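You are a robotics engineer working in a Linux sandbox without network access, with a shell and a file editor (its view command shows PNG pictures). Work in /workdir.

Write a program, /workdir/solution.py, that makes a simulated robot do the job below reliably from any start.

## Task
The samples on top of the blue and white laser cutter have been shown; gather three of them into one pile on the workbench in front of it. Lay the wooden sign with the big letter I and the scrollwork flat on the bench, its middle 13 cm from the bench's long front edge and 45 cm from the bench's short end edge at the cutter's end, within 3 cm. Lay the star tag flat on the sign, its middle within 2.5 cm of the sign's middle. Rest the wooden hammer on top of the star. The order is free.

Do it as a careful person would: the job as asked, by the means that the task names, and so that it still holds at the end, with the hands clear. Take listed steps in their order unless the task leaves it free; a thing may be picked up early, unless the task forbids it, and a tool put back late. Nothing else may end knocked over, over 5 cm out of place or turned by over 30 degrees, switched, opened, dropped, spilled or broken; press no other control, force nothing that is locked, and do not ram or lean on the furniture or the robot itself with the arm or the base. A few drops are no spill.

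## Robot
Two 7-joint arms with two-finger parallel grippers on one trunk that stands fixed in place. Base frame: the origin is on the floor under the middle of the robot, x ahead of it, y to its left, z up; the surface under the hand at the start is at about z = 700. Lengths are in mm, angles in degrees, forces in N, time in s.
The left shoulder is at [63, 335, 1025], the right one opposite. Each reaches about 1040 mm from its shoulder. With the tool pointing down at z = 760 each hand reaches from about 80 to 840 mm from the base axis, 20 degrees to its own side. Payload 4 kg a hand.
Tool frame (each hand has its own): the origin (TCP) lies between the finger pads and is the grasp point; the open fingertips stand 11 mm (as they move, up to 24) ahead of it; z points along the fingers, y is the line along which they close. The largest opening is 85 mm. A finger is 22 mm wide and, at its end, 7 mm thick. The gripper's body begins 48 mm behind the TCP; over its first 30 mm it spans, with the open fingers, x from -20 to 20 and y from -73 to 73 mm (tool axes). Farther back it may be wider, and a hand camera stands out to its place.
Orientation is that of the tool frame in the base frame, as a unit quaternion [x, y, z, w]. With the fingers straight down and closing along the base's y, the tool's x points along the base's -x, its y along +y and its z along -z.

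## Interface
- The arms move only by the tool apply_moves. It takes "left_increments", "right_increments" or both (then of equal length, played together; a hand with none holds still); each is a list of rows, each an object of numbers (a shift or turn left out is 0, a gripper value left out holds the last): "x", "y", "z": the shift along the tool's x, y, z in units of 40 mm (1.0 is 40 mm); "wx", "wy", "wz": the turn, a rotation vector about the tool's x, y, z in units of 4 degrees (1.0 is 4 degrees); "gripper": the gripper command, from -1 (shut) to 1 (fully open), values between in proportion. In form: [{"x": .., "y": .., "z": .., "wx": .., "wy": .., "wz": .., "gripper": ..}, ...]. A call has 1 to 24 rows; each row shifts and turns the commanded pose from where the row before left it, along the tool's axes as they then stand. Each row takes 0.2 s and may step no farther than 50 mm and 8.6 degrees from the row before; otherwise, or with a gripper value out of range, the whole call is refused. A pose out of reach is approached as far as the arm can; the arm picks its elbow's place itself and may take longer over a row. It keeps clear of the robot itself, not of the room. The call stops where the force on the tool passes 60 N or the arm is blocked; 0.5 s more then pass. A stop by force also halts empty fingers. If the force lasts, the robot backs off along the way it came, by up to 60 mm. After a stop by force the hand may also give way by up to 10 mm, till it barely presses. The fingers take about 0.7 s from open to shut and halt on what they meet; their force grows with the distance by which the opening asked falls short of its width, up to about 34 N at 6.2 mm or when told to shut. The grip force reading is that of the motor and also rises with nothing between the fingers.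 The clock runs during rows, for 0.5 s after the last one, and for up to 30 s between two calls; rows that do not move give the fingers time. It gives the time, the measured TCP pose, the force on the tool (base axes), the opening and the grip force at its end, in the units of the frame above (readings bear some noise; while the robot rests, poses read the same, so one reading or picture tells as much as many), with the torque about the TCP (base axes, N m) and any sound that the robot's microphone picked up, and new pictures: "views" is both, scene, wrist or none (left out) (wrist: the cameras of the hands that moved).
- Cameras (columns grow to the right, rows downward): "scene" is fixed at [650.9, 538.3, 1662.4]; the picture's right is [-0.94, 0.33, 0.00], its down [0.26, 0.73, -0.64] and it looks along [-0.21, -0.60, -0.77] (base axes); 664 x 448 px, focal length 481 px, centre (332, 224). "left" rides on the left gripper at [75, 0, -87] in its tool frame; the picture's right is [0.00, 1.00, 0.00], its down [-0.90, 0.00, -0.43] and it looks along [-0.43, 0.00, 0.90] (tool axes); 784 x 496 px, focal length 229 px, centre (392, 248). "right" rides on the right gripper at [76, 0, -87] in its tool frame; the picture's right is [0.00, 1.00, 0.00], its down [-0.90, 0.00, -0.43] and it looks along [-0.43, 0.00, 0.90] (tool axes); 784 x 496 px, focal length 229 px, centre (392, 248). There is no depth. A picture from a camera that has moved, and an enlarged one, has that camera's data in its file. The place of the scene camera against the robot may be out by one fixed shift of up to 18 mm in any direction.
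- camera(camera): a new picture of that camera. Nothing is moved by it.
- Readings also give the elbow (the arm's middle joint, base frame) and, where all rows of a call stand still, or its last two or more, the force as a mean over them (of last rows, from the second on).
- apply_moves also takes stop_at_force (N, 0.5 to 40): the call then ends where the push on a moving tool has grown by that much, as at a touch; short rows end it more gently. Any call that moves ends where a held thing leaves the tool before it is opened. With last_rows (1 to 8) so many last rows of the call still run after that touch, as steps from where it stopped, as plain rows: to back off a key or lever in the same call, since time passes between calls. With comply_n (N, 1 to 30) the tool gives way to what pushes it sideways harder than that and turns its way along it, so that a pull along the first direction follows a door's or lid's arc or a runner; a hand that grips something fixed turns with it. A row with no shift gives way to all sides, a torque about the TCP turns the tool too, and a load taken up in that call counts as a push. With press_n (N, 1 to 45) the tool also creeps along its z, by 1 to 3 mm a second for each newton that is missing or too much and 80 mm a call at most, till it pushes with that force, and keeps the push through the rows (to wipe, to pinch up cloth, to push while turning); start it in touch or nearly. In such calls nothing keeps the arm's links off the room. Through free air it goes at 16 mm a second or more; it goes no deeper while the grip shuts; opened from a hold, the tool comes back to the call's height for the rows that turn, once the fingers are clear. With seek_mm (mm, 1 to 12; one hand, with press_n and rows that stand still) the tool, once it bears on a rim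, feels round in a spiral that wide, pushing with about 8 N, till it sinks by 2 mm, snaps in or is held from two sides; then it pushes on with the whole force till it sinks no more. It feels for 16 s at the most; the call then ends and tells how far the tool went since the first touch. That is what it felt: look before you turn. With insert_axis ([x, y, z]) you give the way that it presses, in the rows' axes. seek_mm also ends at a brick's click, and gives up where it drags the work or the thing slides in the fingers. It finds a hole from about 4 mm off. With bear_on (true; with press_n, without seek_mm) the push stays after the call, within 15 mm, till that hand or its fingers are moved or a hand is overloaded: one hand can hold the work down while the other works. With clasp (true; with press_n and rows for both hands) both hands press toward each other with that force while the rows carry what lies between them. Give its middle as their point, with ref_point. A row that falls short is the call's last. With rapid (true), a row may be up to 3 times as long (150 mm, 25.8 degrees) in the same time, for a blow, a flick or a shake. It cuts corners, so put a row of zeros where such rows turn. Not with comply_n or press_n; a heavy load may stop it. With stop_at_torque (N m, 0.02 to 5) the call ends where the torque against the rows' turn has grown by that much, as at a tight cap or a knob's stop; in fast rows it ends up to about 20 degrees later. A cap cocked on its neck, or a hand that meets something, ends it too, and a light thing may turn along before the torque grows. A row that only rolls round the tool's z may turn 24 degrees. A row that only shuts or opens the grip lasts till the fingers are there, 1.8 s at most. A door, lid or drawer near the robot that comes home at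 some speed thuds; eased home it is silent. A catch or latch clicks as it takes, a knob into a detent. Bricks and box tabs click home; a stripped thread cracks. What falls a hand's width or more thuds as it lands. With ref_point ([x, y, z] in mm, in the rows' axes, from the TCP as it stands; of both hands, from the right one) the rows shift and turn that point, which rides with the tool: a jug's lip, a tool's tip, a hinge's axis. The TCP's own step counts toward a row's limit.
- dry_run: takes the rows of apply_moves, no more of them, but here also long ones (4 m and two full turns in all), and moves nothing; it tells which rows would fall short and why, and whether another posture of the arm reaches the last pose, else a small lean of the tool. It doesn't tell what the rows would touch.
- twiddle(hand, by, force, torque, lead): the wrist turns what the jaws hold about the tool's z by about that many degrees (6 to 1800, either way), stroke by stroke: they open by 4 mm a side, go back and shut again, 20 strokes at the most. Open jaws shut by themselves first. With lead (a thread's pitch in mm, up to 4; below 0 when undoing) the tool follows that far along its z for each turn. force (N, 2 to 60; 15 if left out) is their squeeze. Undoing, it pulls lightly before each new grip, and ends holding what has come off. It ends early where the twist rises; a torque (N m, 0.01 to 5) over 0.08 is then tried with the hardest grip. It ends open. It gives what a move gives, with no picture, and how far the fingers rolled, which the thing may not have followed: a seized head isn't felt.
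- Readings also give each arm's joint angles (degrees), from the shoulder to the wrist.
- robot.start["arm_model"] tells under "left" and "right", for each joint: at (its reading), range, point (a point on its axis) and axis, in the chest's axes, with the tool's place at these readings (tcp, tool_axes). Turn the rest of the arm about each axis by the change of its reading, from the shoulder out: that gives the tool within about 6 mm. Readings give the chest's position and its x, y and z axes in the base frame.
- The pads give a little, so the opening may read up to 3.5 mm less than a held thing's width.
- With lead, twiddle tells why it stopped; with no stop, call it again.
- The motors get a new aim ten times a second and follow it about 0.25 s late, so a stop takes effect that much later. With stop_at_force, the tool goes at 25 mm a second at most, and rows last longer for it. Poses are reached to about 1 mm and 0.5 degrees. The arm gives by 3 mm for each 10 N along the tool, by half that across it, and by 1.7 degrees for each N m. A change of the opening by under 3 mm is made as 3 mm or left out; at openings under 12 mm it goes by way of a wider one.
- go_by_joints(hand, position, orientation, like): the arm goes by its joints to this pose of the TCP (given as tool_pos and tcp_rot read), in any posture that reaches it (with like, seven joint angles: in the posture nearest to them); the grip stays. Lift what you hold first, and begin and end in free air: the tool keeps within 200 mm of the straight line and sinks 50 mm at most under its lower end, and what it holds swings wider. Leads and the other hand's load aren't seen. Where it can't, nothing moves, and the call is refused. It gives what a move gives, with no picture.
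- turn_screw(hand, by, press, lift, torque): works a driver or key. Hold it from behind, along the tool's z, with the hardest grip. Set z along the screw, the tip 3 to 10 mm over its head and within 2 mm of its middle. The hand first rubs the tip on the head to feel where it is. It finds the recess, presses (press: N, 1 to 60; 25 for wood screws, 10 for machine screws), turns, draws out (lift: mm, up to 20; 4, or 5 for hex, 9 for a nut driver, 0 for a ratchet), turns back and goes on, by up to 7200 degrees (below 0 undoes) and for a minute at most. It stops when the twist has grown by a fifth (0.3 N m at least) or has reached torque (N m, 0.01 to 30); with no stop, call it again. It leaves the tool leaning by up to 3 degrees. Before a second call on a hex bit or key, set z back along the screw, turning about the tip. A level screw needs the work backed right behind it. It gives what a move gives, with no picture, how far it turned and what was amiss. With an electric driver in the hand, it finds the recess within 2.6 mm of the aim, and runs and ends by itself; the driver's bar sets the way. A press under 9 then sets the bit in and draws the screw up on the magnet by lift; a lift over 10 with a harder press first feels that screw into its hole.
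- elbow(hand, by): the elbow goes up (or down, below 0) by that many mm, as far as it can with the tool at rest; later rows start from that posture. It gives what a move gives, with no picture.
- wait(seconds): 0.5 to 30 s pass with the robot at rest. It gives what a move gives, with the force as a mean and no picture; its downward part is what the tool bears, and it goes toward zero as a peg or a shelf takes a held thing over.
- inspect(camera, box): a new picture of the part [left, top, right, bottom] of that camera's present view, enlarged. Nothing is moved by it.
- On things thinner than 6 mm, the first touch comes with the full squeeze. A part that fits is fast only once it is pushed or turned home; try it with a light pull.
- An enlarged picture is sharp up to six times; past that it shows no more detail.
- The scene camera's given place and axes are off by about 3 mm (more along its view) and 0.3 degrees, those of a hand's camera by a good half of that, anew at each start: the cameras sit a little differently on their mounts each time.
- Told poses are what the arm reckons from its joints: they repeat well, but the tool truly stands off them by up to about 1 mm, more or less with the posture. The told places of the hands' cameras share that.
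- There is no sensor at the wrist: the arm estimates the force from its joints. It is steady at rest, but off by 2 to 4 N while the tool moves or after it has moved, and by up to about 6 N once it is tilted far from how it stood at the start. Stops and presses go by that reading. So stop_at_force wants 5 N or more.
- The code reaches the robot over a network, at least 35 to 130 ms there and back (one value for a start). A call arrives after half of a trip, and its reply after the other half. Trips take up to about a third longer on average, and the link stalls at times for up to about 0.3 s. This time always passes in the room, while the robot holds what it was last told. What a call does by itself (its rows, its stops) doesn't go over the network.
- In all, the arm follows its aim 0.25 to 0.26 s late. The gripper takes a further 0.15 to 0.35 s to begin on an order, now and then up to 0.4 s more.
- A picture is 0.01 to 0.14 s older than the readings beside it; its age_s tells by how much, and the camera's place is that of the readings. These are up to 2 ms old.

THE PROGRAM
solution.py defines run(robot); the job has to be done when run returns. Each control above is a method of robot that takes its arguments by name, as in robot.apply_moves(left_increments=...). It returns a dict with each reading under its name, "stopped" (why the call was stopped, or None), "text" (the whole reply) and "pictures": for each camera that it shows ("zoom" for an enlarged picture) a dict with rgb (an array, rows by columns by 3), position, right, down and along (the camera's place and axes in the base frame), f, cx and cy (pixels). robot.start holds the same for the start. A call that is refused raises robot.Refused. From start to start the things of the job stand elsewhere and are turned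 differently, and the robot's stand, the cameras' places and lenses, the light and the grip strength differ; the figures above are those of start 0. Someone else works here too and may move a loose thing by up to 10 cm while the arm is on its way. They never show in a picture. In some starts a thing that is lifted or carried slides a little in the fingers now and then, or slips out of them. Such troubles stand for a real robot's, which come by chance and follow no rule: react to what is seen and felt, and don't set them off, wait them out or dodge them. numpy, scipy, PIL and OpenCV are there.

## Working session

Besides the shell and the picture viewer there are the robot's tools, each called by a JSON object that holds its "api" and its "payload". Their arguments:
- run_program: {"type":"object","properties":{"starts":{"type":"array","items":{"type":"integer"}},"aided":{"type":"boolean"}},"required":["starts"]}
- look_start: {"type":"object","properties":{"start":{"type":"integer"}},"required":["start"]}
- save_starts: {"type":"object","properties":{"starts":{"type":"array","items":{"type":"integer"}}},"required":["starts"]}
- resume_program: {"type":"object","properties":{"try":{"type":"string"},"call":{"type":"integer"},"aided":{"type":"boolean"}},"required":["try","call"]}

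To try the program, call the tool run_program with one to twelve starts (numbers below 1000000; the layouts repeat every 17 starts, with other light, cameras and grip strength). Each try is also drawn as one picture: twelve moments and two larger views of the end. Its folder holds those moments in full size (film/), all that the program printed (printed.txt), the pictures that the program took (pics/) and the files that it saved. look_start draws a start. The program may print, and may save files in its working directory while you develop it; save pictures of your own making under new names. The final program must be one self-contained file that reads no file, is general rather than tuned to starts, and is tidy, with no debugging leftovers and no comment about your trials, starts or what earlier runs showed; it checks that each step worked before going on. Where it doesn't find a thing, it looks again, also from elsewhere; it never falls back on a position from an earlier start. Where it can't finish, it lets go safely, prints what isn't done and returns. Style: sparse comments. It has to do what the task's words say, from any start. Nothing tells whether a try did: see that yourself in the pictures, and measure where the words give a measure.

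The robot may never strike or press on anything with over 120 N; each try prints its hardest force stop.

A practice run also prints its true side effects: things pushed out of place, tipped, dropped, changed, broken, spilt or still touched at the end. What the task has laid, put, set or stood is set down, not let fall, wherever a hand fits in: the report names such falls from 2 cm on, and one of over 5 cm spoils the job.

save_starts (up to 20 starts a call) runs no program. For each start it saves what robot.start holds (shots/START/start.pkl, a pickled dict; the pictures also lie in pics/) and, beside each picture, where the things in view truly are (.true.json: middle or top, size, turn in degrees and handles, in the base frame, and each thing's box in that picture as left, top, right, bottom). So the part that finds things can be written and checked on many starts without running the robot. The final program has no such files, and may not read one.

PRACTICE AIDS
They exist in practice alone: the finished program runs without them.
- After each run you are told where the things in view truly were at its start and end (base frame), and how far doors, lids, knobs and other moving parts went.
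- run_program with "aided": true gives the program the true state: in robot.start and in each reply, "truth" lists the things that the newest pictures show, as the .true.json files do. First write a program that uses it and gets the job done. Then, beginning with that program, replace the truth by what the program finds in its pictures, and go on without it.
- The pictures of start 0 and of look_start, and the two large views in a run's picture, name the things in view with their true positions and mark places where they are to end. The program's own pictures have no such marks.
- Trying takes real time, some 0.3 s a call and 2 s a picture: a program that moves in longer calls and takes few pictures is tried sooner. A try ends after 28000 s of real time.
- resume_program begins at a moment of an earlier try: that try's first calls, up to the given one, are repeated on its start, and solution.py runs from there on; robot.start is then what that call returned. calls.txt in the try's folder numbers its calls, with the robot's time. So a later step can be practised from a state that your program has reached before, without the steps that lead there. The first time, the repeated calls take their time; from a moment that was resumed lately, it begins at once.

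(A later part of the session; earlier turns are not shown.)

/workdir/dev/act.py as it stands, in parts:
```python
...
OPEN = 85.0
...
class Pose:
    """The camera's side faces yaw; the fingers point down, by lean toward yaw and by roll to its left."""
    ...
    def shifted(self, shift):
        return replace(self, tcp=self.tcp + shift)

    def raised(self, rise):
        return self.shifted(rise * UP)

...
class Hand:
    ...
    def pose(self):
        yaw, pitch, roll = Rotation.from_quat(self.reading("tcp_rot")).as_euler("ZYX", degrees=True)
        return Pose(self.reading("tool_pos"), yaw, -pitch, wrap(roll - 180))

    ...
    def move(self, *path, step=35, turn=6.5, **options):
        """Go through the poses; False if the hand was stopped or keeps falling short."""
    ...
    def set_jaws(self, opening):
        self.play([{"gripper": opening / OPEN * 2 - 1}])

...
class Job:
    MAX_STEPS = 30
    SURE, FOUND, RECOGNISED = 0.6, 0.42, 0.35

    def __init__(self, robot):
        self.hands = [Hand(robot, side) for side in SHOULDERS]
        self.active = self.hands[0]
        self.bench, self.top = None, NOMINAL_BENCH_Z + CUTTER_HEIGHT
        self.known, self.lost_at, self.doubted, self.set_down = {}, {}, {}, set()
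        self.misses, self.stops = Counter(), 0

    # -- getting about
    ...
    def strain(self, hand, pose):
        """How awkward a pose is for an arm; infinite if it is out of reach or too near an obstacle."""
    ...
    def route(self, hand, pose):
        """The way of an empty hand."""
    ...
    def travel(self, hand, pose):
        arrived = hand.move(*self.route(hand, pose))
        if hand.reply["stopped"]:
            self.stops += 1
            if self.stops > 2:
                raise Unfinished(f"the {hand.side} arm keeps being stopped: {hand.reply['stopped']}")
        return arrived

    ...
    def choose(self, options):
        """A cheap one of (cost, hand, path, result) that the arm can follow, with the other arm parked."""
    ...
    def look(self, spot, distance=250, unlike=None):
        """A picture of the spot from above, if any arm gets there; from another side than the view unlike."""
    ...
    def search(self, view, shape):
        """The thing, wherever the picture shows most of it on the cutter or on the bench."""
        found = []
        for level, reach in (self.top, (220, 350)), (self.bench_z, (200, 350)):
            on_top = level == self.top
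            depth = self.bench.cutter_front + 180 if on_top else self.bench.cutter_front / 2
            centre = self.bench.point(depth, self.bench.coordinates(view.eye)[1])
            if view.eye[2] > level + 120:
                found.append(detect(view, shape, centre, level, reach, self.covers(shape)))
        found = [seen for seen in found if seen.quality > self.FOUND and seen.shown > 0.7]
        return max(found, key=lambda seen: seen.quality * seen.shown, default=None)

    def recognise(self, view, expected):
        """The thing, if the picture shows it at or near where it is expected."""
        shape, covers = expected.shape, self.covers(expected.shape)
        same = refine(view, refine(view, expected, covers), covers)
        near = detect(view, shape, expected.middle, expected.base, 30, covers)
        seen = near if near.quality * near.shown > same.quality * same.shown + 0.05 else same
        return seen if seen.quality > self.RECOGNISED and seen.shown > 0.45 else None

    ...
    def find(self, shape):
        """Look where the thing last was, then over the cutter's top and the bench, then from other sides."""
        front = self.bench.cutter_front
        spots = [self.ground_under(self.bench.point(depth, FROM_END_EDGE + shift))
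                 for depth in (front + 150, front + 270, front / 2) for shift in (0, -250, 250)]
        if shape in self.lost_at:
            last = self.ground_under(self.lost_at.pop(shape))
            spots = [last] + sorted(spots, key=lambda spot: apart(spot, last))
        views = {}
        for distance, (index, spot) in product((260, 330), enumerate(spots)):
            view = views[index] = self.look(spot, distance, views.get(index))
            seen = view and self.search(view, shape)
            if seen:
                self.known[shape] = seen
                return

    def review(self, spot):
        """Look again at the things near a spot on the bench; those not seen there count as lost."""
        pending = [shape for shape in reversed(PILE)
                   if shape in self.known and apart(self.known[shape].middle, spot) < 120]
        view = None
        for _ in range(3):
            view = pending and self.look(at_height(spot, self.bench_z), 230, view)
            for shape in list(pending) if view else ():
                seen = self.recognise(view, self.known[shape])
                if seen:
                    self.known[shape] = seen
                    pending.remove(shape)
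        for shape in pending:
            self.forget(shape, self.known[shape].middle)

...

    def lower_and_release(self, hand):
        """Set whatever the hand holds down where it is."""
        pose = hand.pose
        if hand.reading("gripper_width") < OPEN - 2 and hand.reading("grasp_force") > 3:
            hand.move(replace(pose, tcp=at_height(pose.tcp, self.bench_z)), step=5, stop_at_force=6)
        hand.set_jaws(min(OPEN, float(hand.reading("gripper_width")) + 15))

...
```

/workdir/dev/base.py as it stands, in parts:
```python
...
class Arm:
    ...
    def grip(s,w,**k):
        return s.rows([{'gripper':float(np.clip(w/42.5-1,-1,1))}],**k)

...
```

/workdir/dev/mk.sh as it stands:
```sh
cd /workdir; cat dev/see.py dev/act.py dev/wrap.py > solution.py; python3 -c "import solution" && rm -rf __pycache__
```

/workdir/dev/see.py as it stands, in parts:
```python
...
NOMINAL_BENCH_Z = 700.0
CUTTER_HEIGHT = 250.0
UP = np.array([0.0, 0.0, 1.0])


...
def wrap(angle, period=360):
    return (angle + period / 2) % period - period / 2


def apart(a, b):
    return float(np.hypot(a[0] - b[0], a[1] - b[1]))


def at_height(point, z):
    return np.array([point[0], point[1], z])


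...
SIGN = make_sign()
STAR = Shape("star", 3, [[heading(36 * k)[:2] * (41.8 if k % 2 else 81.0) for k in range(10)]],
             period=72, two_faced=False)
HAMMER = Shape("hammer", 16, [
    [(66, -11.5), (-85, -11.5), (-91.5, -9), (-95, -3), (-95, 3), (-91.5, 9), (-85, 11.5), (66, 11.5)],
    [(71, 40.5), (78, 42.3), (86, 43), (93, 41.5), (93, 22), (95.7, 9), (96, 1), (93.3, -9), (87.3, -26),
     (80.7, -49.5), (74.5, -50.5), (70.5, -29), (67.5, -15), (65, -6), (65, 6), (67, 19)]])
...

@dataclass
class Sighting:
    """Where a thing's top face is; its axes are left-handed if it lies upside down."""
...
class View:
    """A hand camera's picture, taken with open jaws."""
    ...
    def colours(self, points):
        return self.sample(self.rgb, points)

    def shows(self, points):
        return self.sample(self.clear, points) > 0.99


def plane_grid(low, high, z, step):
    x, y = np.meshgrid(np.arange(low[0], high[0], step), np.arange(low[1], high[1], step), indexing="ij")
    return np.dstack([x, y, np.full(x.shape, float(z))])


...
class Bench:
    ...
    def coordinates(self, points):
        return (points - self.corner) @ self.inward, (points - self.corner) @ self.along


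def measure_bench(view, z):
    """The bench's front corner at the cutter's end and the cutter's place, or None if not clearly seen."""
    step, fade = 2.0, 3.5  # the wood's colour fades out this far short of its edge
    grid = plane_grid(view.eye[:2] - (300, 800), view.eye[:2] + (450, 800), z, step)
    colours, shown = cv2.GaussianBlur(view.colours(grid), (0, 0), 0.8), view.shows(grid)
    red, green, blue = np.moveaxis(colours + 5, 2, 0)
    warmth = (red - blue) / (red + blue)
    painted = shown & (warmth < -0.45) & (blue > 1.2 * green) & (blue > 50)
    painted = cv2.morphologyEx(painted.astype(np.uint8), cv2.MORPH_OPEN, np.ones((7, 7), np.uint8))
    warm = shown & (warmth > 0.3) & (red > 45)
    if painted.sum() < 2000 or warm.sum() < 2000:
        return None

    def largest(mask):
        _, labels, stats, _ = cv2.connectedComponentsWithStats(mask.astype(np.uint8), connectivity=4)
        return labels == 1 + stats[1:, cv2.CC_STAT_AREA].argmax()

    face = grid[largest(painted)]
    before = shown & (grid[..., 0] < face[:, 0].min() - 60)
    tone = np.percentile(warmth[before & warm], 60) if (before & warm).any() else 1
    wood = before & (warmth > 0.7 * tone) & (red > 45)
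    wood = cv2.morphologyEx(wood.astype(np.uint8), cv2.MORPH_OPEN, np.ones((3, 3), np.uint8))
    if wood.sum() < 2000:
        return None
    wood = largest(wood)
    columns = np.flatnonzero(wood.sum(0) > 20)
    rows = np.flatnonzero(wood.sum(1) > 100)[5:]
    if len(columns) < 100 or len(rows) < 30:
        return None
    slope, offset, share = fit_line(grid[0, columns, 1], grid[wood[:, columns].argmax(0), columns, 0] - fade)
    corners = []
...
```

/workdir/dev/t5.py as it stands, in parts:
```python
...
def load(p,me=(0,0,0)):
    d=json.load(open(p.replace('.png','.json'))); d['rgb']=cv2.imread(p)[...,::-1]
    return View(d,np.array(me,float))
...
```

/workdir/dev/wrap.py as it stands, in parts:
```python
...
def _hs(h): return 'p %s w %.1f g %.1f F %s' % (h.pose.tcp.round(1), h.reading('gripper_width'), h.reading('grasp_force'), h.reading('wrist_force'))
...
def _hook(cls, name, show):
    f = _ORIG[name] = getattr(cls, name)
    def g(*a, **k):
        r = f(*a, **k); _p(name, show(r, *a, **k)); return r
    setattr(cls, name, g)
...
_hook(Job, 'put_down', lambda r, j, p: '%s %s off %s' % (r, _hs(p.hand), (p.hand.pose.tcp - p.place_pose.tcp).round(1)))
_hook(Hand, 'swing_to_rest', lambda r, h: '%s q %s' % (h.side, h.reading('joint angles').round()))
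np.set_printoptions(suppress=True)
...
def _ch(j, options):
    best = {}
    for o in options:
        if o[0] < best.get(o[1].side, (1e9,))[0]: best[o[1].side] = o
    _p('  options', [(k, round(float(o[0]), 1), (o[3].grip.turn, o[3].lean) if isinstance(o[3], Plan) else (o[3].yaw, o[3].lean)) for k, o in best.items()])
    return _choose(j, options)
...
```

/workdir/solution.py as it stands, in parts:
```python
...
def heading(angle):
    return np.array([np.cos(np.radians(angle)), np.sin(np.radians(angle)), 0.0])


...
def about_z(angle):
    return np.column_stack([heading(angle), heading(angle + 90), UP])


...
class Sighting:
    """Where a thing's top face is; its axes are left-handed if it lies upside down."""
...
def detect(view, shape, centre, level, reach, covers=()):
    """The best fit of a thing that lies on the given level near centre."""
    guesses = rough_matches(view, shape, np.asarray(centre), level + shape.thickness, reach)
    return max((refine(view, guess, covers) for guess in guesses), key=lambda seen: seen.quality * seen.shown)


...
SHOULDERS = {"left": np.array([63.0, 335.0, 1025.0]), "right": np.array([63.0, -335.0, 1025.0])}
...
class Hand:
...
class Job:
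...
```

View /workdir/view/e0.png

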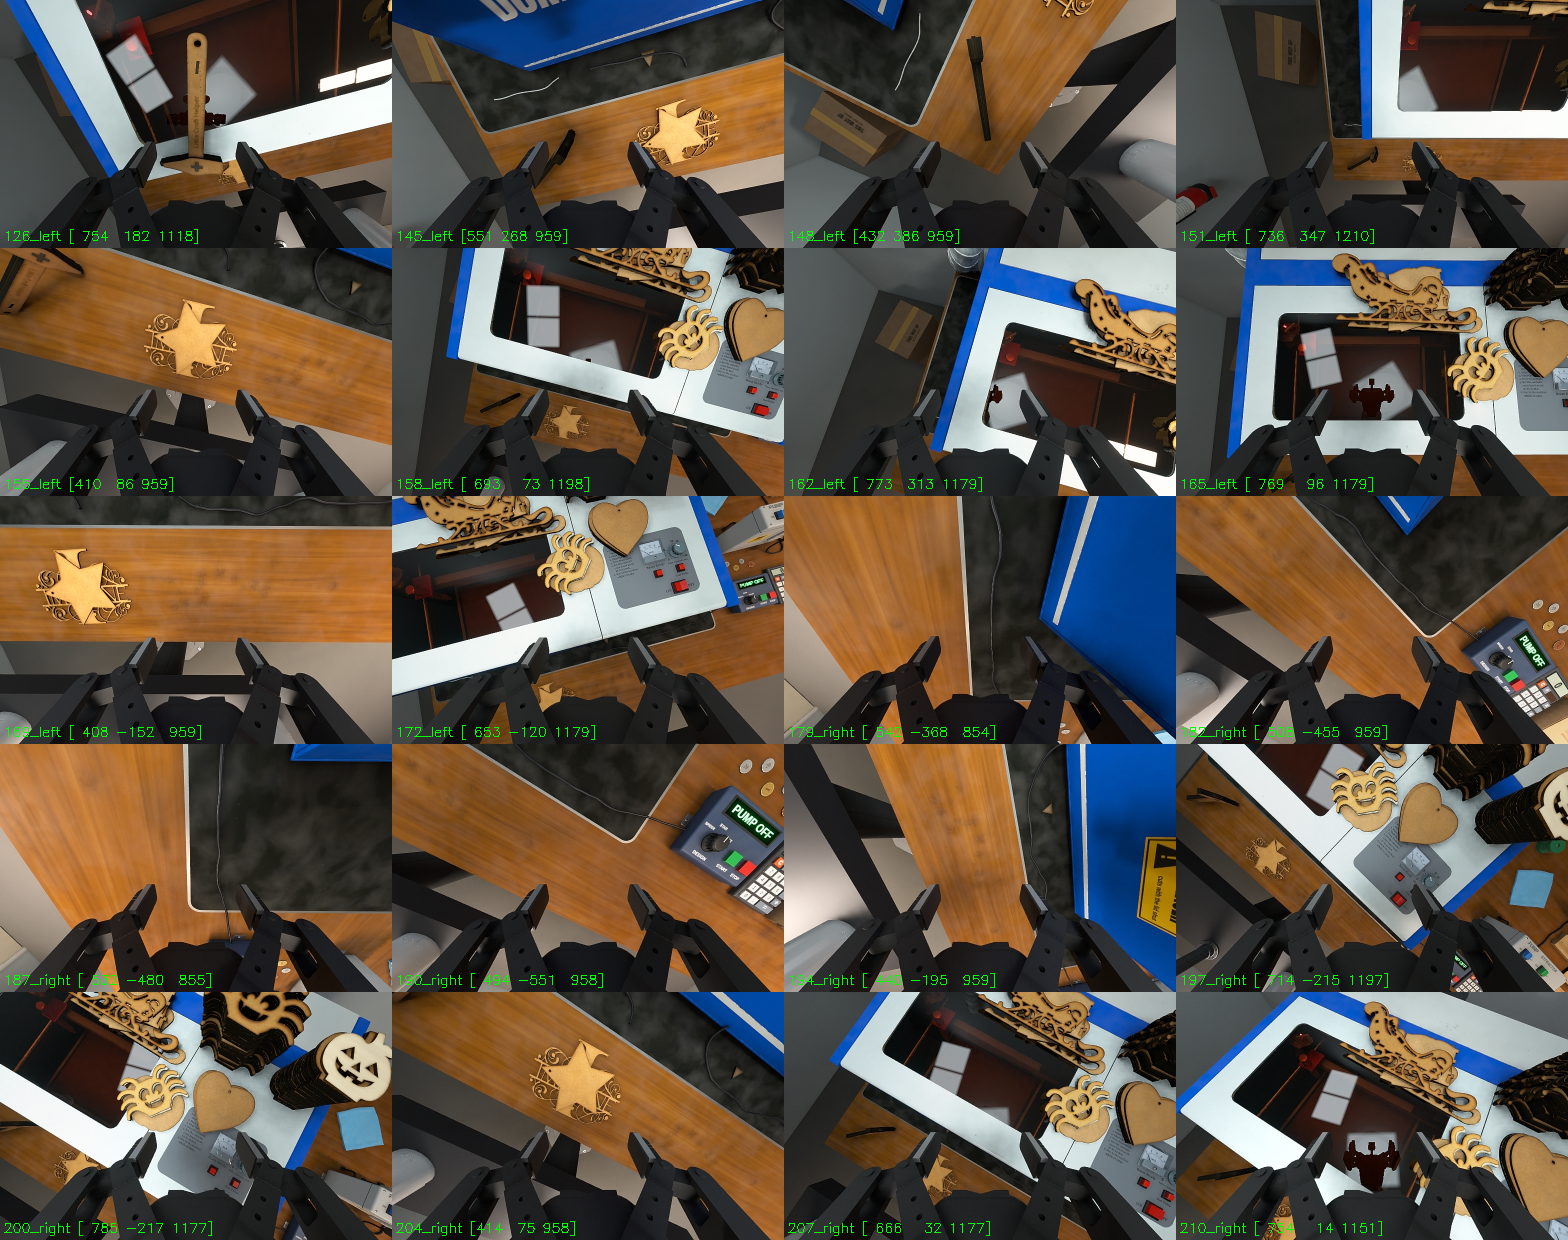

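View /workdir/view/e1.png

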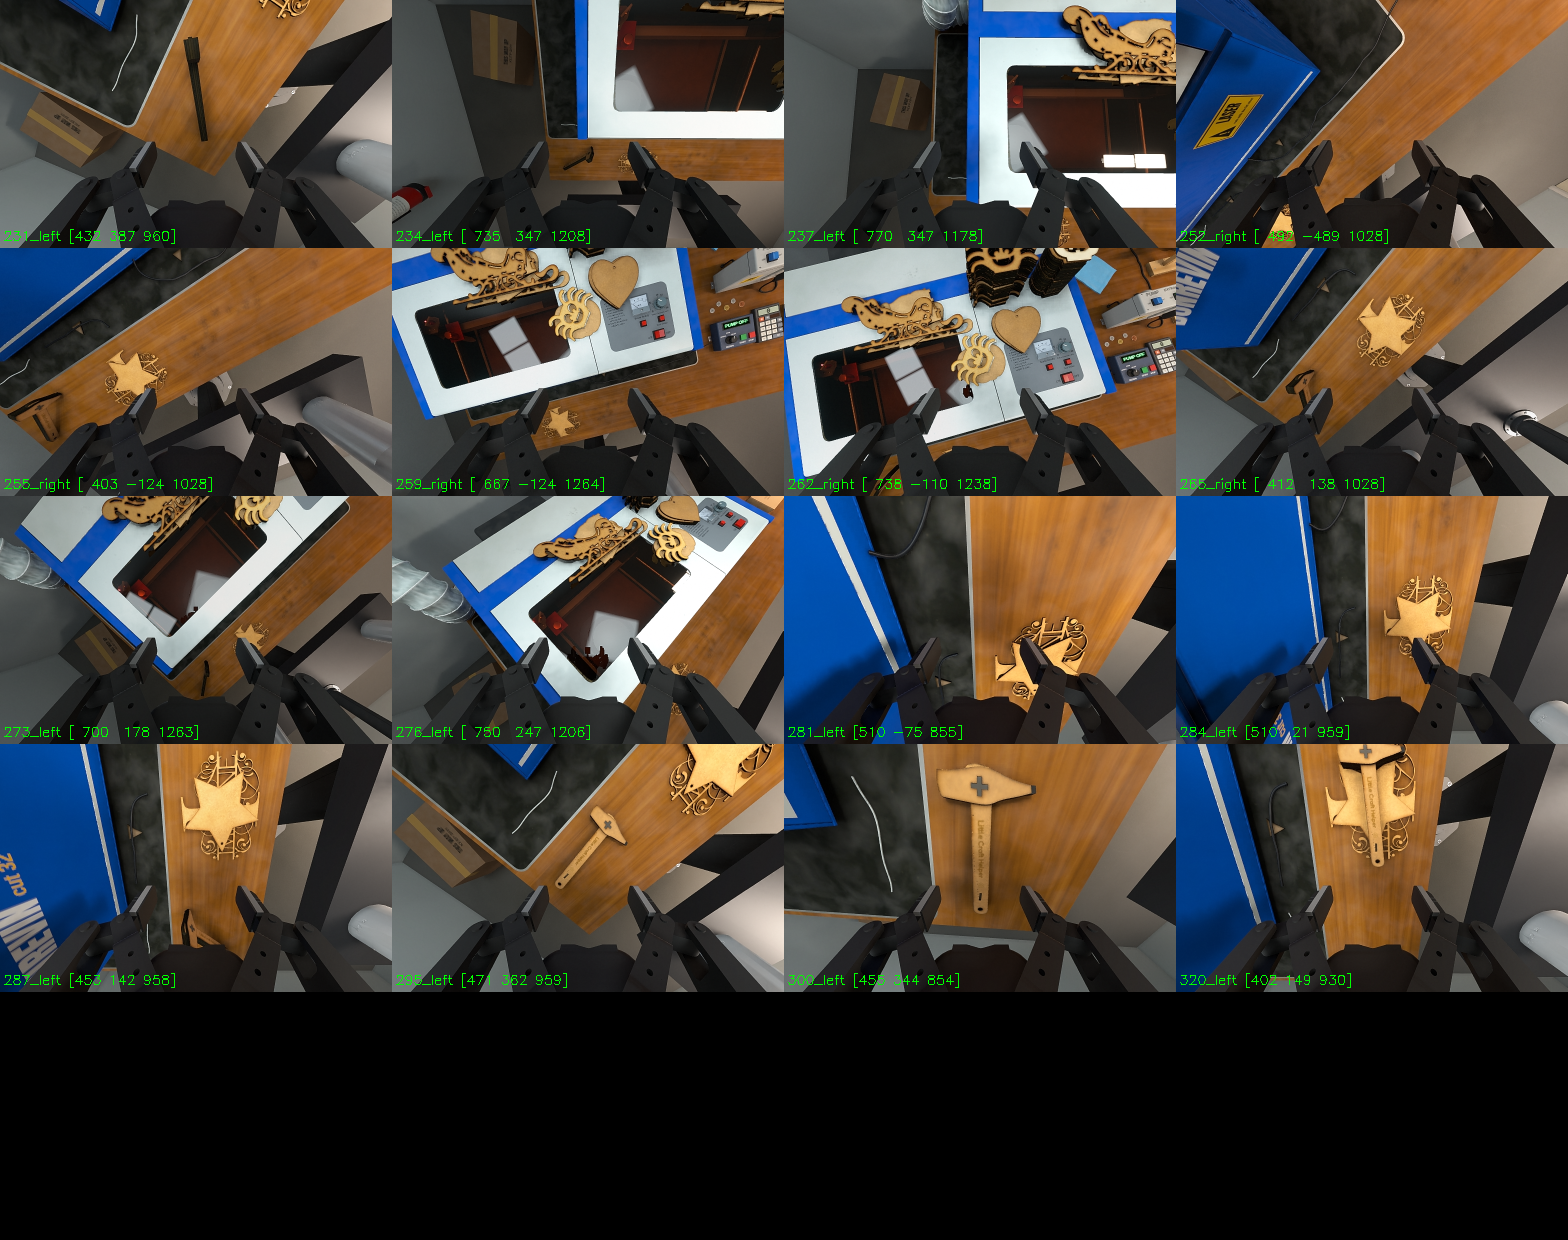

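```bash
cd /workdir && cat > dev/t16.py <<'E'
import sys, json, glob, re, pickle, numpy as np
sys.path.insert(0,'/workdir/dev'); sys.dont_write_bytecode=True
from multiprocessing import Pool
from PIL import Image
from see import *
cv2.setNumThreads(1)
def view(p):
    j=json.load(open(p[:-3]+'json')); j['rgb']=np.array(Image.open(p).convert('RGB')); return View(j)
def dark_patch(view, bench):
    grid = plane_grid(view.eye[:2] - 300, view.eye[:2] + 300, bench.corner[2], 2.0)
    depth, length = bench.coordinates(grid)
    bare = view.shows(grid) & (depth > 5) & (depth < bench.bare_depth - 10) & (length > 5)
    if bare.sum()<2000: return None
    red = view.colours(grid)[..., 0]
    dark = bare & (red < 0.4 * np.median(red[bare]))
    dark = cv2.morphologyEx(dark.astype(np.uint8), cv2.MORPH_OPEN, np.ones((5, 5), np.uint8))
    if not dark.any(): return None
    _, labels, stats, _ = cv2.connectedComponentsWithStats(dark, connectivity=4)
    pts=grid[labels == 1 + stats[1:, cv2.CC_STAT_AREA].argmax()]
    return pts
def one(d):
    out=[]
    b=[b for b in (measure_bench(view(f'{d}/pics/000_{s}.png'),700) for s in ('left','right')) if b]
    if not b: return d,['no bench']
    for p in sorted(glob.glob(d+'/pics/*t.png'))[2:]:
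        v=view(p)
        if not 900<v.eye[2] or b[0].coordinates(v.eye)[0]>b[0].cutter_front: continue
        pts=dark_patch(v,b[0])
        if pts is not None and len(pts)>150:
            c=pts.mean(0); ax=np.linalg.svd(pts-c,full_matrices=False)[2]; loc=(pts-c)@ax.T
            L=np.ptp(loc[:,0]); w=[4*np.sum(np.abs(loc[:,0]-e)<40)/40 for e in (loc[:,0].min(),loc[:,0].max())]
            out.append('%s area %d at %s L %.0f W %.0f ends %s'%(p[-13:-4],4*len(pts),c[:2].round(),L,np.ptp(loc[:,1]),np.round(w)))
    return d,out
if __name__=='__main__':
    for d,o in Pool(2).imap(one,sorted(glob.glob('runs/0[123][3789]_*'))):
        for l in o: print(d[5:],l)
E
time python3 dev/t16.py | head -70; python3 dev/t14.py | tail -22
```

```text
200_right.png ['hammer [461. 112. 718.] q0.33/0.74 [130.24365   87.01514   48.972656]']
255_right.png ['hammer [ 501. -233.  718.] q0.40/0.82 [149.03125   94.07617   43.222656]']
/276_left.png ['hammer [509. -26. 718.] q0.43/0.71 [137.61035   87.76172   42.921875]']
/284_left.png ['hammer [507. 210. 718.] q0.43/0.69 [157.01562   99.82031   41.470703]']
/287_left.png ['hammer [503. 333. 718.] q0.52/0.73 [151.        96.75195   41.601562]']
/295_left.png ['hammer [450. 400. 718.] q0.79/1.00 [204.9375  153.13086  87.28906]']
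/300_left.png ['hammer [450. 400. 718.] q0.71/1.00 [172.6543  125.6543   71.45703]']
/320_left.png ['hammer [401. 107. 718.] q0.60/0.88 [234.3125  176.58594 101.5625 ]']
('hammer', 'recognise', 'bench', True) 43 [0.59 0.61 0.61 0.62 0.62 0.63] 0.72
('hammer', 'recognise', 'top', False) 1 [0.39] 0.39
('hammer', 'recognise', 'top', True) 33 [0.52 0.58 0.58 0.58 0.6  0.6 ] 0.68
('hammer', 'search', 'bench', False) 2 [0.44 0.48] 0.45999999999999996
('hammer', 'search', 'bench', True) 5 [0.75 0.76 0.8  0.83 0.89] 0.8
('hammer', 'search', 'top', True) 71 [0.63 0.63 0.64 0.65 0.67 0.67] 0.77
('sign', 'recognise', 'bench', True) 119 [0.4  0.41 0.42 0.42 0.42 0.42] 0.77
('sign', 'recognise', 'top', True) 43 [0.5  0.55 0.56 0.58 0.59 0.59] 0.69
('sign', 'search', 'bench', True) 20 [0.44 0.49 0.5  0.5  0.51 0.51] 0.66
('sign', 'search', 'top', True) 76 [0.55 0.55 0.56 0.56 0.62 0.63] 0.78
('star', 'recognise', 'bench', True) 79 [0.68 0.68 0.69 0.7  0.7  0.71] 0.79
('star', 'recognise', 'top', True) 33 [0.54 0.55 0.55 0.57 0.57 0.57] 0.64
('star', 'search', 'bench', True) 13 [0.72 0.75 0.77 0.77 0.78 0.83] 0.84
('star', 'search', 'top', True) 34 [0.67 0.68 0.69 0.7  0.71 0.71] 0.74multiprocessing.pool.RemoteTraceback: 
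"""
Traceback (most recent call last):
  File "/workdir/dev/t16.py", line 23, in one
    b=[b for b in (measure_bench(view(f'{d}/pics/000_{s}.png'),700) for s in ('left','right')) if b]
                  ^^^^^^^^^^^^^^^^^^^^^^^^^^^^^^^^^^^^^^^^^^^^^^^^^^^^^^^^^^^^^^^^^^^^^^^^^^^^
  File "/workdir/dev/t16.py", line 23, in <genexpr>
    b=[b for b in (measure_bench(view(f'{d}/pics/000_{s}.png'),700) for s in ('left','right')) if b]
                                 ~~~~^^^^^^^^^^^^^^^^^^^^^^^^^
  File "/workdir/dev/t16.py", line 8, in view
    j=json.load(open(p[:-3]+'json')); j['rgb']=np.array(Image.open(p).convert('RGB')); return View(j)
                ~~~~^^^^^^^^^^^^^^^
FileNotFoundError: [Errno 2] No such file or directory: 'runs/027_start65/pics/000_left.json'
"""

The above exception was the direct cause of the following exception:

Traceback (most recent call last):
  File "/workdir/dev/t16.py", line 35, in <module>
    for d,o in Pool(2).imap(one,sorted(glob.glob('runs/0[123][3789]_*'))):
               ~~~~~~~~~~~~^^^^^^^^^^^^^^^^^^^^^^^^^^^^^^^^^^^^^^^^^^^^^^
FileNotFoundError: [Errno 2] No such file or directory: 'runs/027_start65/pics/000_left.json'

real	0m10.454s
user	0m13.621s
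sys	0m1.099s
```

```bash
cd /workdir && sed -i "s#sorted(glob.glob('runs/0\[123\]\[3789\]_\*'))#sorted(p.rsplit('/',2)[0] for p in glob.glob('runs/0[123]*/pics/000_left.json'))#" dev/t16.py && time python3 dev/t16.py | head -70
```

```text
021_start56 /273_left area 788 at [ 364. -423.] L 49 W 17 ends [17. 17.]
033_start77 /145_left area 2456 at [437. 362.] L 103 W 29 ends [25. 21.]
033_start77 /148_left area 2300 at [461. 345.] L 116 W 28 ends [17. 23.]
033_start77 /231_left area 4188 at [431. 382.] L 219 W 28 ends [16. 26.]
033_start77 265_right area 1136 at [491. 413.] L 57 W 29 ends [22. 17.]
real	0m26.545s
user	0m35.188s
sys	0m2.102s
```

```bash
cd /workdir && python3 - <<'E'
import sys; sys.path.insert(0,'dev'); sys.dont_write_bytecode=True
from t16 import *
d='runs/033_start77'
b=measure_bench(view(f'{d}/pics/000_left.png'),700); print(b)
ims=[]
for n in ('145_left','148_left','231_left','265_right','155_left'):
    v=view(f'{d}/pics/{n}.png')
    grid=plane_grid((250,150),(600,600),700,2.0); c=v.colours(grid)
    dep,le=b.coordinates(grid); bare=v.shows(grid)&(dep>5)&(dep<b.bare_depth-10)&(le>5)
    m=np.median(c[bare],axis=0); r=c[...,0][bare]/m[0]
    print(n,m,np.histogram(r,np.arange(0,1.05,.1))[0])
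    ims.append(cv2.resize(c[::-1,::-1,::-1].astype(np.uint8),None,fx=2,fy=2))
cv2.imwrite('view/x.png',np.hstack(ims[:4]))
E
for t in 0.5 0.55; do sed "s/0.4 \* np.median/$t * np.median/" dev/t16.py > dev/t17.py; echo $t; python3 dev/t17.py; done
```

```text
Bench(corner=array([279.32925156, 550.59582896, 700.        ]), inward=array([ 0.99999403, -0.00345462,  0.        ]), along=array([-0.00345462, -0.99999403,  0.        ]), cutter_front=np.float64(353.90990744410453), bare_depth=np.float64(237.29891532876738))
145_left [133.36719  83.58984  34.875  ] [ 303  293   87   19   34  119  319 1066 1985 2884]
148_left [138.66211   89.53125   38.104004] [  22  478  471  129   53  159 1813 1697 1564 3412]
231_left [151.34375   98.        42.333984] [  23  452  487  143   50  154 1678 1796 1681 3353]
265_right [126.5625   79.5625   34.39453] [   4  255  222   84   47   71  184  837 1696 4420]
155_left [138.53125   85.95117   34.242188] [  78  288  202   79  221  364  711 1763 2016 3335]
0.5
020_start56 /278_left area 656 at [344. 302.] L 57 W 13 ends [12. 12.]
021_start56 /273_left area 836 at [ 364. -422.] L 49 W 18 ends [17. 18.]
033_start77 /145_left area 2624 at [436. 363.] L 107 W 29 ends [25. 22.]
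033_start77 /148_left area 4324 at [431. 383.] L 221 W 28 ends [17. 26.]
033_start77 /231_left area 4320 at [431. 382.] L 222 W 28 ends [17. 26.]
033_start77 265_right area 1196 at [491. 413.] L 57 W 31 ends [22. 18.]
033_start77 /287_left area 616 at [484. 410.] L 39 W 23 ends [15. 15.]
0.55
020_start56 /278_left area 1112 at [357. 311.] L 95 W 14 ends [13. 11.]
020_start56 /296_left area 1188 at [357. 311.] L 98 W 18 ends [14. 11.]
021_start56 /273_left area 840 at [ 364. -422.] L 49 W 18 ends [17. 18.]
033_start77 /145_left area 3552 at [423. 377.] L 168 W 30 ends [14. 22.]
033_start77 /148_left area 4452 at [430. 385.] L 222 W 28 ends [19. 26.]
033_start77 /231_left area 4396 at [431. 383.] L 222 W 28 ends [18. 26.]
033_start77 265_right area 1240 at [491. 413.] L 57 W 32 ends [24. 19.]
033_start77 /287_left area 660 at [484. 409.] L 40 W 23 ends [16. 16.]
```

View /workdir/view/x.png

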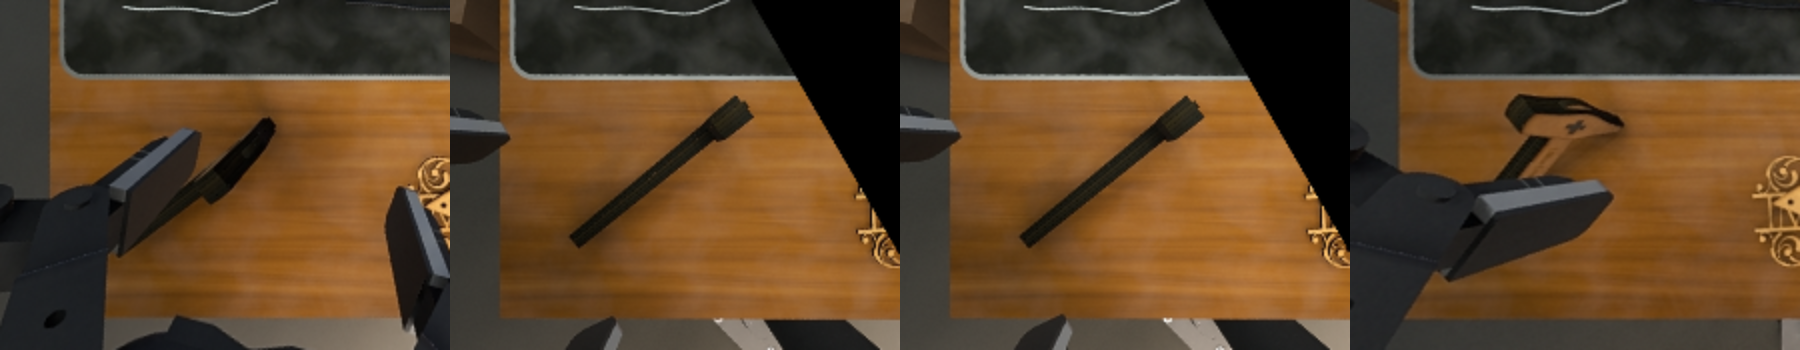

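```bash
cd /workdir && python3 - <<'E'
import re
s=open('dev/see.py').read()
old=s[s.index("    def largest(mask):"):s.index("    face = grid[largest(painted)]")]
s=s.replace(old,"")
s=s.replace('''@dataclass
class Bench:''','''def opened(mask, size):
    return cv2.morphologyEx(mask.astype(np.uint8), cv2.MORPH_OPEN, np.ones((size, size), np.uint8))


def largest(mask):
    _, labels, stats, _ = cv2.connectedComponentsWithStats(mask, connectivity=4)
    return labels == 1 + stats[1:, cv2.CC_STAT_AREA].argmax() if mask.any() else mask > 0


@dataclass
class Bench:''')
s=s.replace('''    painted = shown & (warmth < -0.45) & (blue > 1.2 * green) & (blue > 50)
    painted = cv2.morphologyEx(painted.astype(np.uint8), cv2.MORPH_OPEN, np.ones((7, 7), np.uint8))
''','''    painted = opened(shown & (warmth < -0.45) & (blue > 1.2 * green) & (blue > 50), 7)
''')
s=s.replace('''    wood = before & (warmth > 0.7 * tone) & (red > 45)
    wood = cv2.morphologyEx(wood.astype(np.uint8), cv2.MORPH_OPEN, np.ones((3, 3), np.uint8))
''','''    wood = opened(before & (warmth > 0.7 * tone) & (red > 45), 3)
''')
s=s.replace('''        return None

    face = grid[largest(painted)]''','''        return None
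    face = grid[largest(painted)]''')
s=s.rstrip('\n')+'''


def dark_patch(view, bench):
    """The points of the largest dark patch on the bench's bare wood, or None if there is none of any size."""
    grid = plane_grid(view.eye - 300, view.eye + 300, bench.corner[2], 2.0)
    depth, length = bench.coordinates(grid)
    bare = view.shows(grid) & (depth > 5) & (depth < bench.bare_depth - 10) & (length > 5)
    if not bare.any():
        return None
    red = view.colours(grid)[..., 0]
    patch = grid[largest(opened(bare & (red < 0.5 * np.median(red[bare])), 5))]
    return patch if len(patch) > 250 else None


def standing_hammer(view, bench):
    """The top of its head and a normal of its faces, if the view from above shows the hammer on its dark edge."""
    patch = dark_patch(view, bench)
    if patch is None:
        return None
    offsets = patch - patch.mean(0)
    lengthwise, normal, _ = np.linalg.svd(offsets, full_matrices=False)[2]
    position = offsets @ lengthwise
    if not 130 < np.ptp(position) < 290 or np.ptp(offsets @ normal) > 70:
        return None
    # The head is nearer to the camera, so its end looks the wider.
    head = max(patch[position > position.max() - 40], patch[position < position.min() + 40], key=len).mean(0)
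    return head + (view.eye - head) * HAMMER_HEAD_LENGTH / (view.eye[2] - head[2]), normal
'''
s=s.replace("CUTTER_HEIGHT = 250.0\n","CUTTER_HEIGHT = 250.0\nHAMMER_HEAD_LENGTH = 93.0\n")
open('dev/see.py','w').write(s)

a=open('dev/act.py').read()
a=a.replace('''    SURE, FOUND, RECOGNISED = 0.6, 0.42, 0.35
''','''    # How well a shape must fit a picture; the hammer's plain outline is the easiest to mistake.
    SURE = 0.6
    FOUND = {SIGN: 0.42, STAR: 0.42, HAMMER: 0.55}
    RECOGNISED = {SIGN: 0.35, STAR: 0.35, HAMMER: 0.45}
''')
a=a.replace("seen.quality > self.FOUND and","seen.quality > self.FOUND[shape] and").replace("seen.quality > self.RECOGNISED and","seen.quality > self.RECOGNISED[shape] and")
a=a.replace('''            seen = view and self.search(view, shape)
            if seen:
                self.known[shape] = seen
                return
''','''            seen = view and self.search(view, shape)
            if view and not seen and shape is HAMMER:
                seen = self.find_standing_hammer(view)
            if seen:
                self.known[shape] = seen
                return

    def find_standing_hammer(self, view):
        """Take a closer look at a dark patch; if it is the hammer on its edge, lay it flat."""
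        patch = dark_patch(view, self.bench)
        if patch is None:
            return None
        view = self.look(patch.mean(0), 260)
        standing = view and standing_hammer(view, self.bench)
        if standing:
            self.tip_over(*standing)
            view = self.look(patch.mean(0), 260)
        return view and self.search(view, HAMMER)
''')
a=a.replace('''    def lower_and_release(self, hand):''','''    def tip_over(self, head, normal):
        """Nudge the standing hammer's head with shut fingers, away from the pile and the bench's edges."""
        options = []
        for hand, push, yaw, lean in product(self.hands, (normal, -normal), range(0, 360, 30), (0, 15)):
            start = Pose(at_height(head - 60 * push, self.bench_z + 65), yaw, lean)
            path = [start.raised(75), start, start.shifted(80 * push)]
            landing = head + HAMMER_HEAD_LENGTH * push
            room = min(*self.bench.coordinates(landing), apart(landing, self.goal) - SIGN.radius)
            cost = max(self.strain(hand, pose) for pose in path) + max(0, 80 - room) / 10
            options.append((cost, hand, lambda hand=hand, path=path: self.route(hand, path[0]) + path[1:], path))
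        path = self.choose(options)
        if path and self.travel(self.active, path[0]):
            hand = self.active
            hand.set_jaws(0)
            hand.move(*path[1:], step=5, stop_at_force=8)
            hand.move(hand.pose.raised(75))
            hand.set_jaws(OPEN)

    def lower_and_release(self, hand):''')
open('dev/act.py','w').write(a)
w=open('dev/wrap.py').read()
w=w.replace("(o[3].grip.turn, o[3].lean) if isinstance(o[3], Plan) else (o[3].yaw, o[3].lean)","(o[3].grip.turn, o[3].lean) if isinstance(o[3], Plan) else (o[3][0].yaw, o[3][0].lean) if isinstance(o[3], list) else (o[3].yaw, o[3].lean)")
w=w.replace("_hook(Hand, 'swing_to_rest'","_hook(Job, 'tip_over', lambda r, j, h, n: '%s %s %s' % (h.round(), n.round(2), _hs(j.active)))\n_hook(Hand, 'swing_to_rest'")
open('dev/wrap.py','w').write(w)
E
diff dev/see_v3.py dev/see.py; sh dev/mk.sh; ls runs/027_start65; diff <(sed -n '/^def run/,$p' runs/027_start65/solution.py) <(sed -n '/^def run/,$p' solution.py) | tail -40
```

```text
18a19
> HAMMER_HEAD_LENGTH = 93.0
298c299,302
<     solid = np.mean(like(view.colours(core), colour) | ~uncovered(core))
---
>     face = view.colours(core)
>     # Overexposure changes the tint, so then any light wood counts for the most part.
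>     glare = np.mean(wooden(face) & (face[:, 0] > 250)) > 0.1
>     solid = np.where(like(face, colour) | ~uncovered(core), 1, 0.7 * (glare & wooden(face) & (face[:, 0] > 100))).mean()
358a363,371
> def opened(mask, size):
>     return cv2.morphologyEx(mask.astype(np.uint8), cv2.MORPH_OPEN, np.ones((size, size), np.uint8))
> 
> 
> def largest(mask):
>     _, labels, stats, _ = cv2.connectedComponentsWithStats(mask, connectivity=4)
>     return labels == 1 + stats[1:, cv2.CC_STAT_AREA].argmax() if mask.any() else mask > 0
> 
> 
376c389
<     step = 2.0
---
>     step, fade = 2.0, 3.5  # the wood's colour fades out this far short of its edge
381,382c394
<     painted = shown & (warmth < -0.45) & (blue > 1.2 * green) & (blue > 50)
<     painted = cv2.morphologyEx(painted.astype(np.uint8), cv2.MORPH_OPEN, np.ones((7, 7), np.uint8))
---
>     painted = opened(shown & (warmth < -0.45) & (blue > 1.2 * green) & (blue > 50), 7)
386,390d397
< 
<     def largest(mask):
<         _, labels, stats, _ = cv2.connectedComponentsWithStats(mask.astype(np.uint8), connectivity=4)
<         return labels == 1 + stats[1:, cv2.CC_STAT_AREA].argmax()
< 
394,395c401
<     wood = before & (warmth > 0.7 * tone) & (red > 45)
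<     wood = cv2.morphologyEx(wood.astype(np.uint8), cv2.MORPH_OPEN, np.ones((3, 3), np.uint8))
---
>     wood = opened(before & (warmth > 0.7 * tone) & (red > 45), 3)
403c409
<     slope, offset, share = fit_line(grid[0, columns, 1], grid[wood[:, columns].argmax(0), columns, 0] - step / 2)
---
>     slope, offset, share = fit_line(grid[0, columns, 1], grid[wood[:, columns].argmax(0), columns, 0] - fade)
407c413
<         last = grid[rows, ends] + (0, side * step / 2, 0)
---
>         last = grid[rows, ends] + (0, side * fade, 0)
422a429,455
> 
> 
> def dark_patch(view, bench):
>     """The points of the largest dark patch on the bench's bare wood, or None if there is none of any size."""
>     grid = plane_grid(view.eye - 300, view.eye + 300, bench.corner[2], 2.0)
>     depth, length = bench.coordinates(grid)
>     bare = view.shows(grid) & (depth > 5) & (depth < bench.bare_depth - 10) & (length > 5)
>     if not bare.any():
>         return None
>     red = view.colours(grid)[..., 0]
>     patch = grid[largest(opened(bare & (red < 0.5 * np.median(red[bare])), 5))]
>     return patch if len(patch) > 250 else None
> 
> 
> def standing_hammer(view, bench):
>     """The top of its head and a normal of its faces, if the view from above shows the hammer on its dark edge."""
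>     patch = dark_patch(view, bench)
>     if patch is None:
>         return None
>     offsets = patch - patch.mean(0)
>     lengthwise, normal, _ = np.linalg.svd(offsets, full_matrices=False)[2]
>     position = offsets @ lengthwise
>     if not 130 < np.ptp(position) < 290 or np.ptp(offsets @ normal) > 70:
>         return None
>     # The head is nearer to the camera, so its end looks the wider.
>     head = max(patch[position > position.max() - 40], patch[position < position.min() + 40], key=len).mean(0)
>     return head + (view.eye - head) * HAMMER_HEAD_LENGTH / (view.eye[2] - head[2]), normal
calls.txt
film
film.png
pics
printed.txt
solution.py
>             s._note(name, k, rep); return rep
>         return g
> _OUT = []
> def _p(*a): _OUT.append(' '.join(map(str, ('%3d %5.1f' % (_S['n'], _S['t']), *a))))
> def _d(s):
>     if not s: return 'None'
>     o = '%s %s yaw %.1f f%d q %.2f/%.2f' % (s.shape.name, s.middle.round(1), s.yaw, np.sign(np.linalg.det(s.axes)), s.quality, s.shown)
>     t = _S['truth'].get(s.shape.name)
>     return o + (' T %s %s %s' % t[:3] if t and t[3] == _S['n'] else '')
> def _hs(h): return 'p %s w %.1f g %.1f F %s' % (h.pose.tcp.round(1), h.reading('gripper_width'), h.reading('grasp_force'), h.reading('wrist_force'))
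> _ORIG = {}
> def _hook(cls, name, show):
>     f = _ORIG[name] = getattr(cls, name)
>     def g(*a, **k):
>         r = f(*a, **k); _p(name, show(r, *a, **k)); return r
>     setattr(cls, name, g)
> _hook(Job, 'measure_room', lambda r, j: 'top %.1f goal %s front %.0f bare %.0f mounts %s' % (j.top, j.goal.round(1), j.bench.cutter_front, j.bench.bare_depth, [h.mount_error.round(1) for h in j.hands]))
> _hook(Job, 'look', lambda r, j, spot, *a, **k: '%s %s yaw %.0f lean %.0f' % (spot.round(), j.active.side, j.active.pose.yaw, j.active.pose.lean))
> _hook(Job, 'search', lambda r, j, v, s: s.name + ': ' + _d(r))
> _hook(Job, 'recognise', lambda r, j, v, e: _d(r) + (' d %s' % (r.middle - e.middle).round(1) if r else ' ' + e.shape.name))
> _hook(Job, 'plan', lambda r, j, s, t: r and '%s %s turn %d lean %d roll %d pickyaw %.0f placeyaw %.0f target %s by %.0f' % (s.shape.name, r.hand.side, r.grip.turn, r.lean, r.roll, r.pick_pose(s).yaw, r.place_pose.yaw, r.target.middle.round(1), r.beside[1]))
> _hook(Job, 'pick', lambda r, j, p, s: '%s %s off %s' % (r, _hs(p.hand), (p.hand.pose.tcp - p.pick_pose(s).tcp).round(1)))
> _hook(Job, 'carry', lambda r, j, p, *a: '%s %s' % (r, _hs(p.hand)))
> _hook(Job, 'put_down', lambda r, j, p: '%s %s off %s' % (r, _hs(p.hand), (p.hand.pose.tcp - p.place_pose.tcp).round(1)))
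> _hook(Job, 'tip_over', lambda r, j, h, n: '%s %s %s' % (h.round(), n.round(2), _hs(j.active)))
> _hook(Hand, 'swing_to_rest', lambda r, h: '%s q %s' % (h.side, h.reading('joint angles').round()))
> np.set_printoptions(suppress=True)
> _choose = Job.choose
> def _ch(j, options):
>     best = {}
>     for o in options:
>         if o[0] < best.get(o[1].side, (1e9,))[0]: best[o[1].side] = o
>     _p('  options', [(k, round(float(o[0]), 1), (o[3].grip.turn, o[3].lean) if isinstance(o[3], Plan) else (o[3][0].yaw, o[3][0].lean) if isinstance(o[3], list) else (o[3].yaw, o[3].lean)) for k, o in best.items()])
>     return _choose(j, options)
> Job.choose = _ch
> _run = run
> def run(robot):
>     try: _run(_Proxy(robot))
>     except Exception: print('CRASH', _tb.format_exc()[-500:])
>     _json.dump(_S['log'], open('log.json', 'w')); open('events.txt', 'w').write('\n'.join(_OUT) + '\n'); open('trace.txt', 'w').write('\n'.join(_S.get('tr', [])))
```

```bash
cd /workdir && python3 - <<'E'
import sys; sys.path.insert(0,'dev'); sys.path.insert(0,'.'); sys.dont_write_bytecode=True
import json, numpy as np
from PIL import Image
import solution as S
d='runs/033_start77'
def pic(n):
    j=json.load(open(f'{d}/pics/{n}.json')); j['rgb']=np.array(Image.open(f'{d}/pics/{n}.png').convert('RGB')); return j
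print(json.load(open(f'{d}/pics/000_left.json')))
v=S.View(pic('119_right'))
for sh,z in ((S.STAR,703),(S.SIGN,700)):
    s=S.detect(v,sh,np.array([405,100,700.]),z,40, [] if sh is S.STAR else [st]); st=s
    print(s.middle,s.yaw,np.linalg.det(s.axes),s.quality)
E
cat > dev/res77.py <<'E'
def _setup(j):
    j.top = 950.0
    j.bench = Bench(np.array([277.0, 552.6, 700.0]), heading(-0.2), heading(-90.2), 356.0, 239.0)
    j.known[STAR] = Sighting(STAR, np.array([SX, SY, 706.0]), about_z(SYAW))
    j.known[SIGN] = Sighting(SIGN, np.array([GX, GY, 703.0]), about_z(GYAW) * (1, GF, 1))
    j.set_down |= {SIGN, STAR}
    j.lost_at[HAMMER] = j.hands[0].pose.tcp
    return []
Job.measure_room = _setup
def _init(h, robot, side):
    h.robot, h.side, h.reply, h.shoulder = robot, side, robot.start, SHOULDERS[side]
    h.rest = Pose(np.array([515.0, np.sign(h.shoulder[1]) * 545, 1080.0]), 0.0); h.mount_error = np.zeros(3)
Hand.__init__ = _init
E
```

```text
{'position': [267.2, 156.5, 1302.4], 'right': [0.0009, 1.0, 0.0009], 'down': [0.9029, -0.0012, 0.4299], 'along': [0.4299, 0.0005, -0.9029], 'f': 228.7, 'cx': 392.0, 'cy': 248.0, 'age_s': 0.053}
[404.32119547  96.7248622  705.84529526] 24.255839980291036 0.9999999999999998 0.7570656046313795
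[404.44378287  96.39111123 703.60988235] 3.2892847561275578 0.9999999999999999 0.7668886774500476
```

```bash
cd /workdir && sed -i 's/SX, SY/404.3, 96.7/; s/SYAW/24.3/; s/GX, GY/404.4, 96.4/; s/GYAW/3.3/; s/GF/1/' dev/res77.py && cat dev/see.py dev/act.py dev/res77.py dev/wrap.py > solution.py && python3 -B -c "import solution"
```

```text
(no output)
```

{"api": "resume_program", "payload": {"try": "033_start77", "call": 115, "aided": true}}

```text
start 77: the program ran to its end; ended at 256 s after 41 calls; force stops 0; side effects: hammer tipped; picture: runs/034_start77/film.png
truly, at the start (base frame, mm): monogram sign middle [769.0, 49.0, 951.0], turned -90.0 degrees; bench front top [410.0, -620.0, 700.0], turned -90.0 degrees; star tag middle [701.0, -224.0, 951.0], turned -90.0 degrees; wooden hammer middle [726.0, 198.0, 959.0], turned 164.0 degrees
truly, at the end (base frame, mm): monogram sign middle [404.0, 95.0, 701.0], turned -87.0 degrees; bench front top [410.0, -620.0, 700.0], turned -90.0 degrees; star tag middle [405.0, 102.0, 704.0], turned 12.0 degrees; wooden hammer middle [411.0, 112.0, 713.0], turned -84.0 degrees; laser power switch middle [690.0, -323.0, 952.0], turned to 11.0 degrees (shut -11.0, open 11.0); test pulse key middle [727.0, -337.0, 954.0], slid to -0.0 (shut 0.0, open 3.0); tube current knob middle [765.0, -339.0, 959.0], turned to 81.0 degrees (shut 0.0, open 270.0); beam ready key middle [727.0, -289.0, 954.0], slid to -0.0 (shut 0.0, open 3.0); design dial middle [600.0, -760.0, 749.0], turned to 50.0 degrees (shut 0.0, open 100.0); console lead middle [567.0, -385.0, 703.0]; start key middle [598.0, -817.0, 740.0], slid to -0.0 (shut 0.0, open 3.0)
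truly, parts that move: laser power switch turns from -11 (shut) to 11 (open) degrees: 11 at the start, 11 to 11 on the way, 11 at the end; test pulse key slides from 0 (shut) to 3 (open) mm: -0 at the start, -0 to -0 on the way, -0 at the end; tube current knob turns from 0 (shut) to 270 (open) degrees: 81 at the start, 81 to 81 on the way, 81 at the end; beam ready key slides from 0 (shut) to 3 (open) mm: -0 at the start, -0 to -0 on the way, -0 at the end; design dial turns from 0 (shut) to 100 (open) degrees: 50 at the start, 50 to 50 on the way, 50 at the end; start key slides from 0 (shut) to 3 (open) mm: -0 at the start, -0 to -0 on the way, -0 at the end; laser lid turns from 0 (shut) to 100 (open) degrees: -0 at the start, -0 to -0 on the way, -0 at the end
The pile is complete.
```

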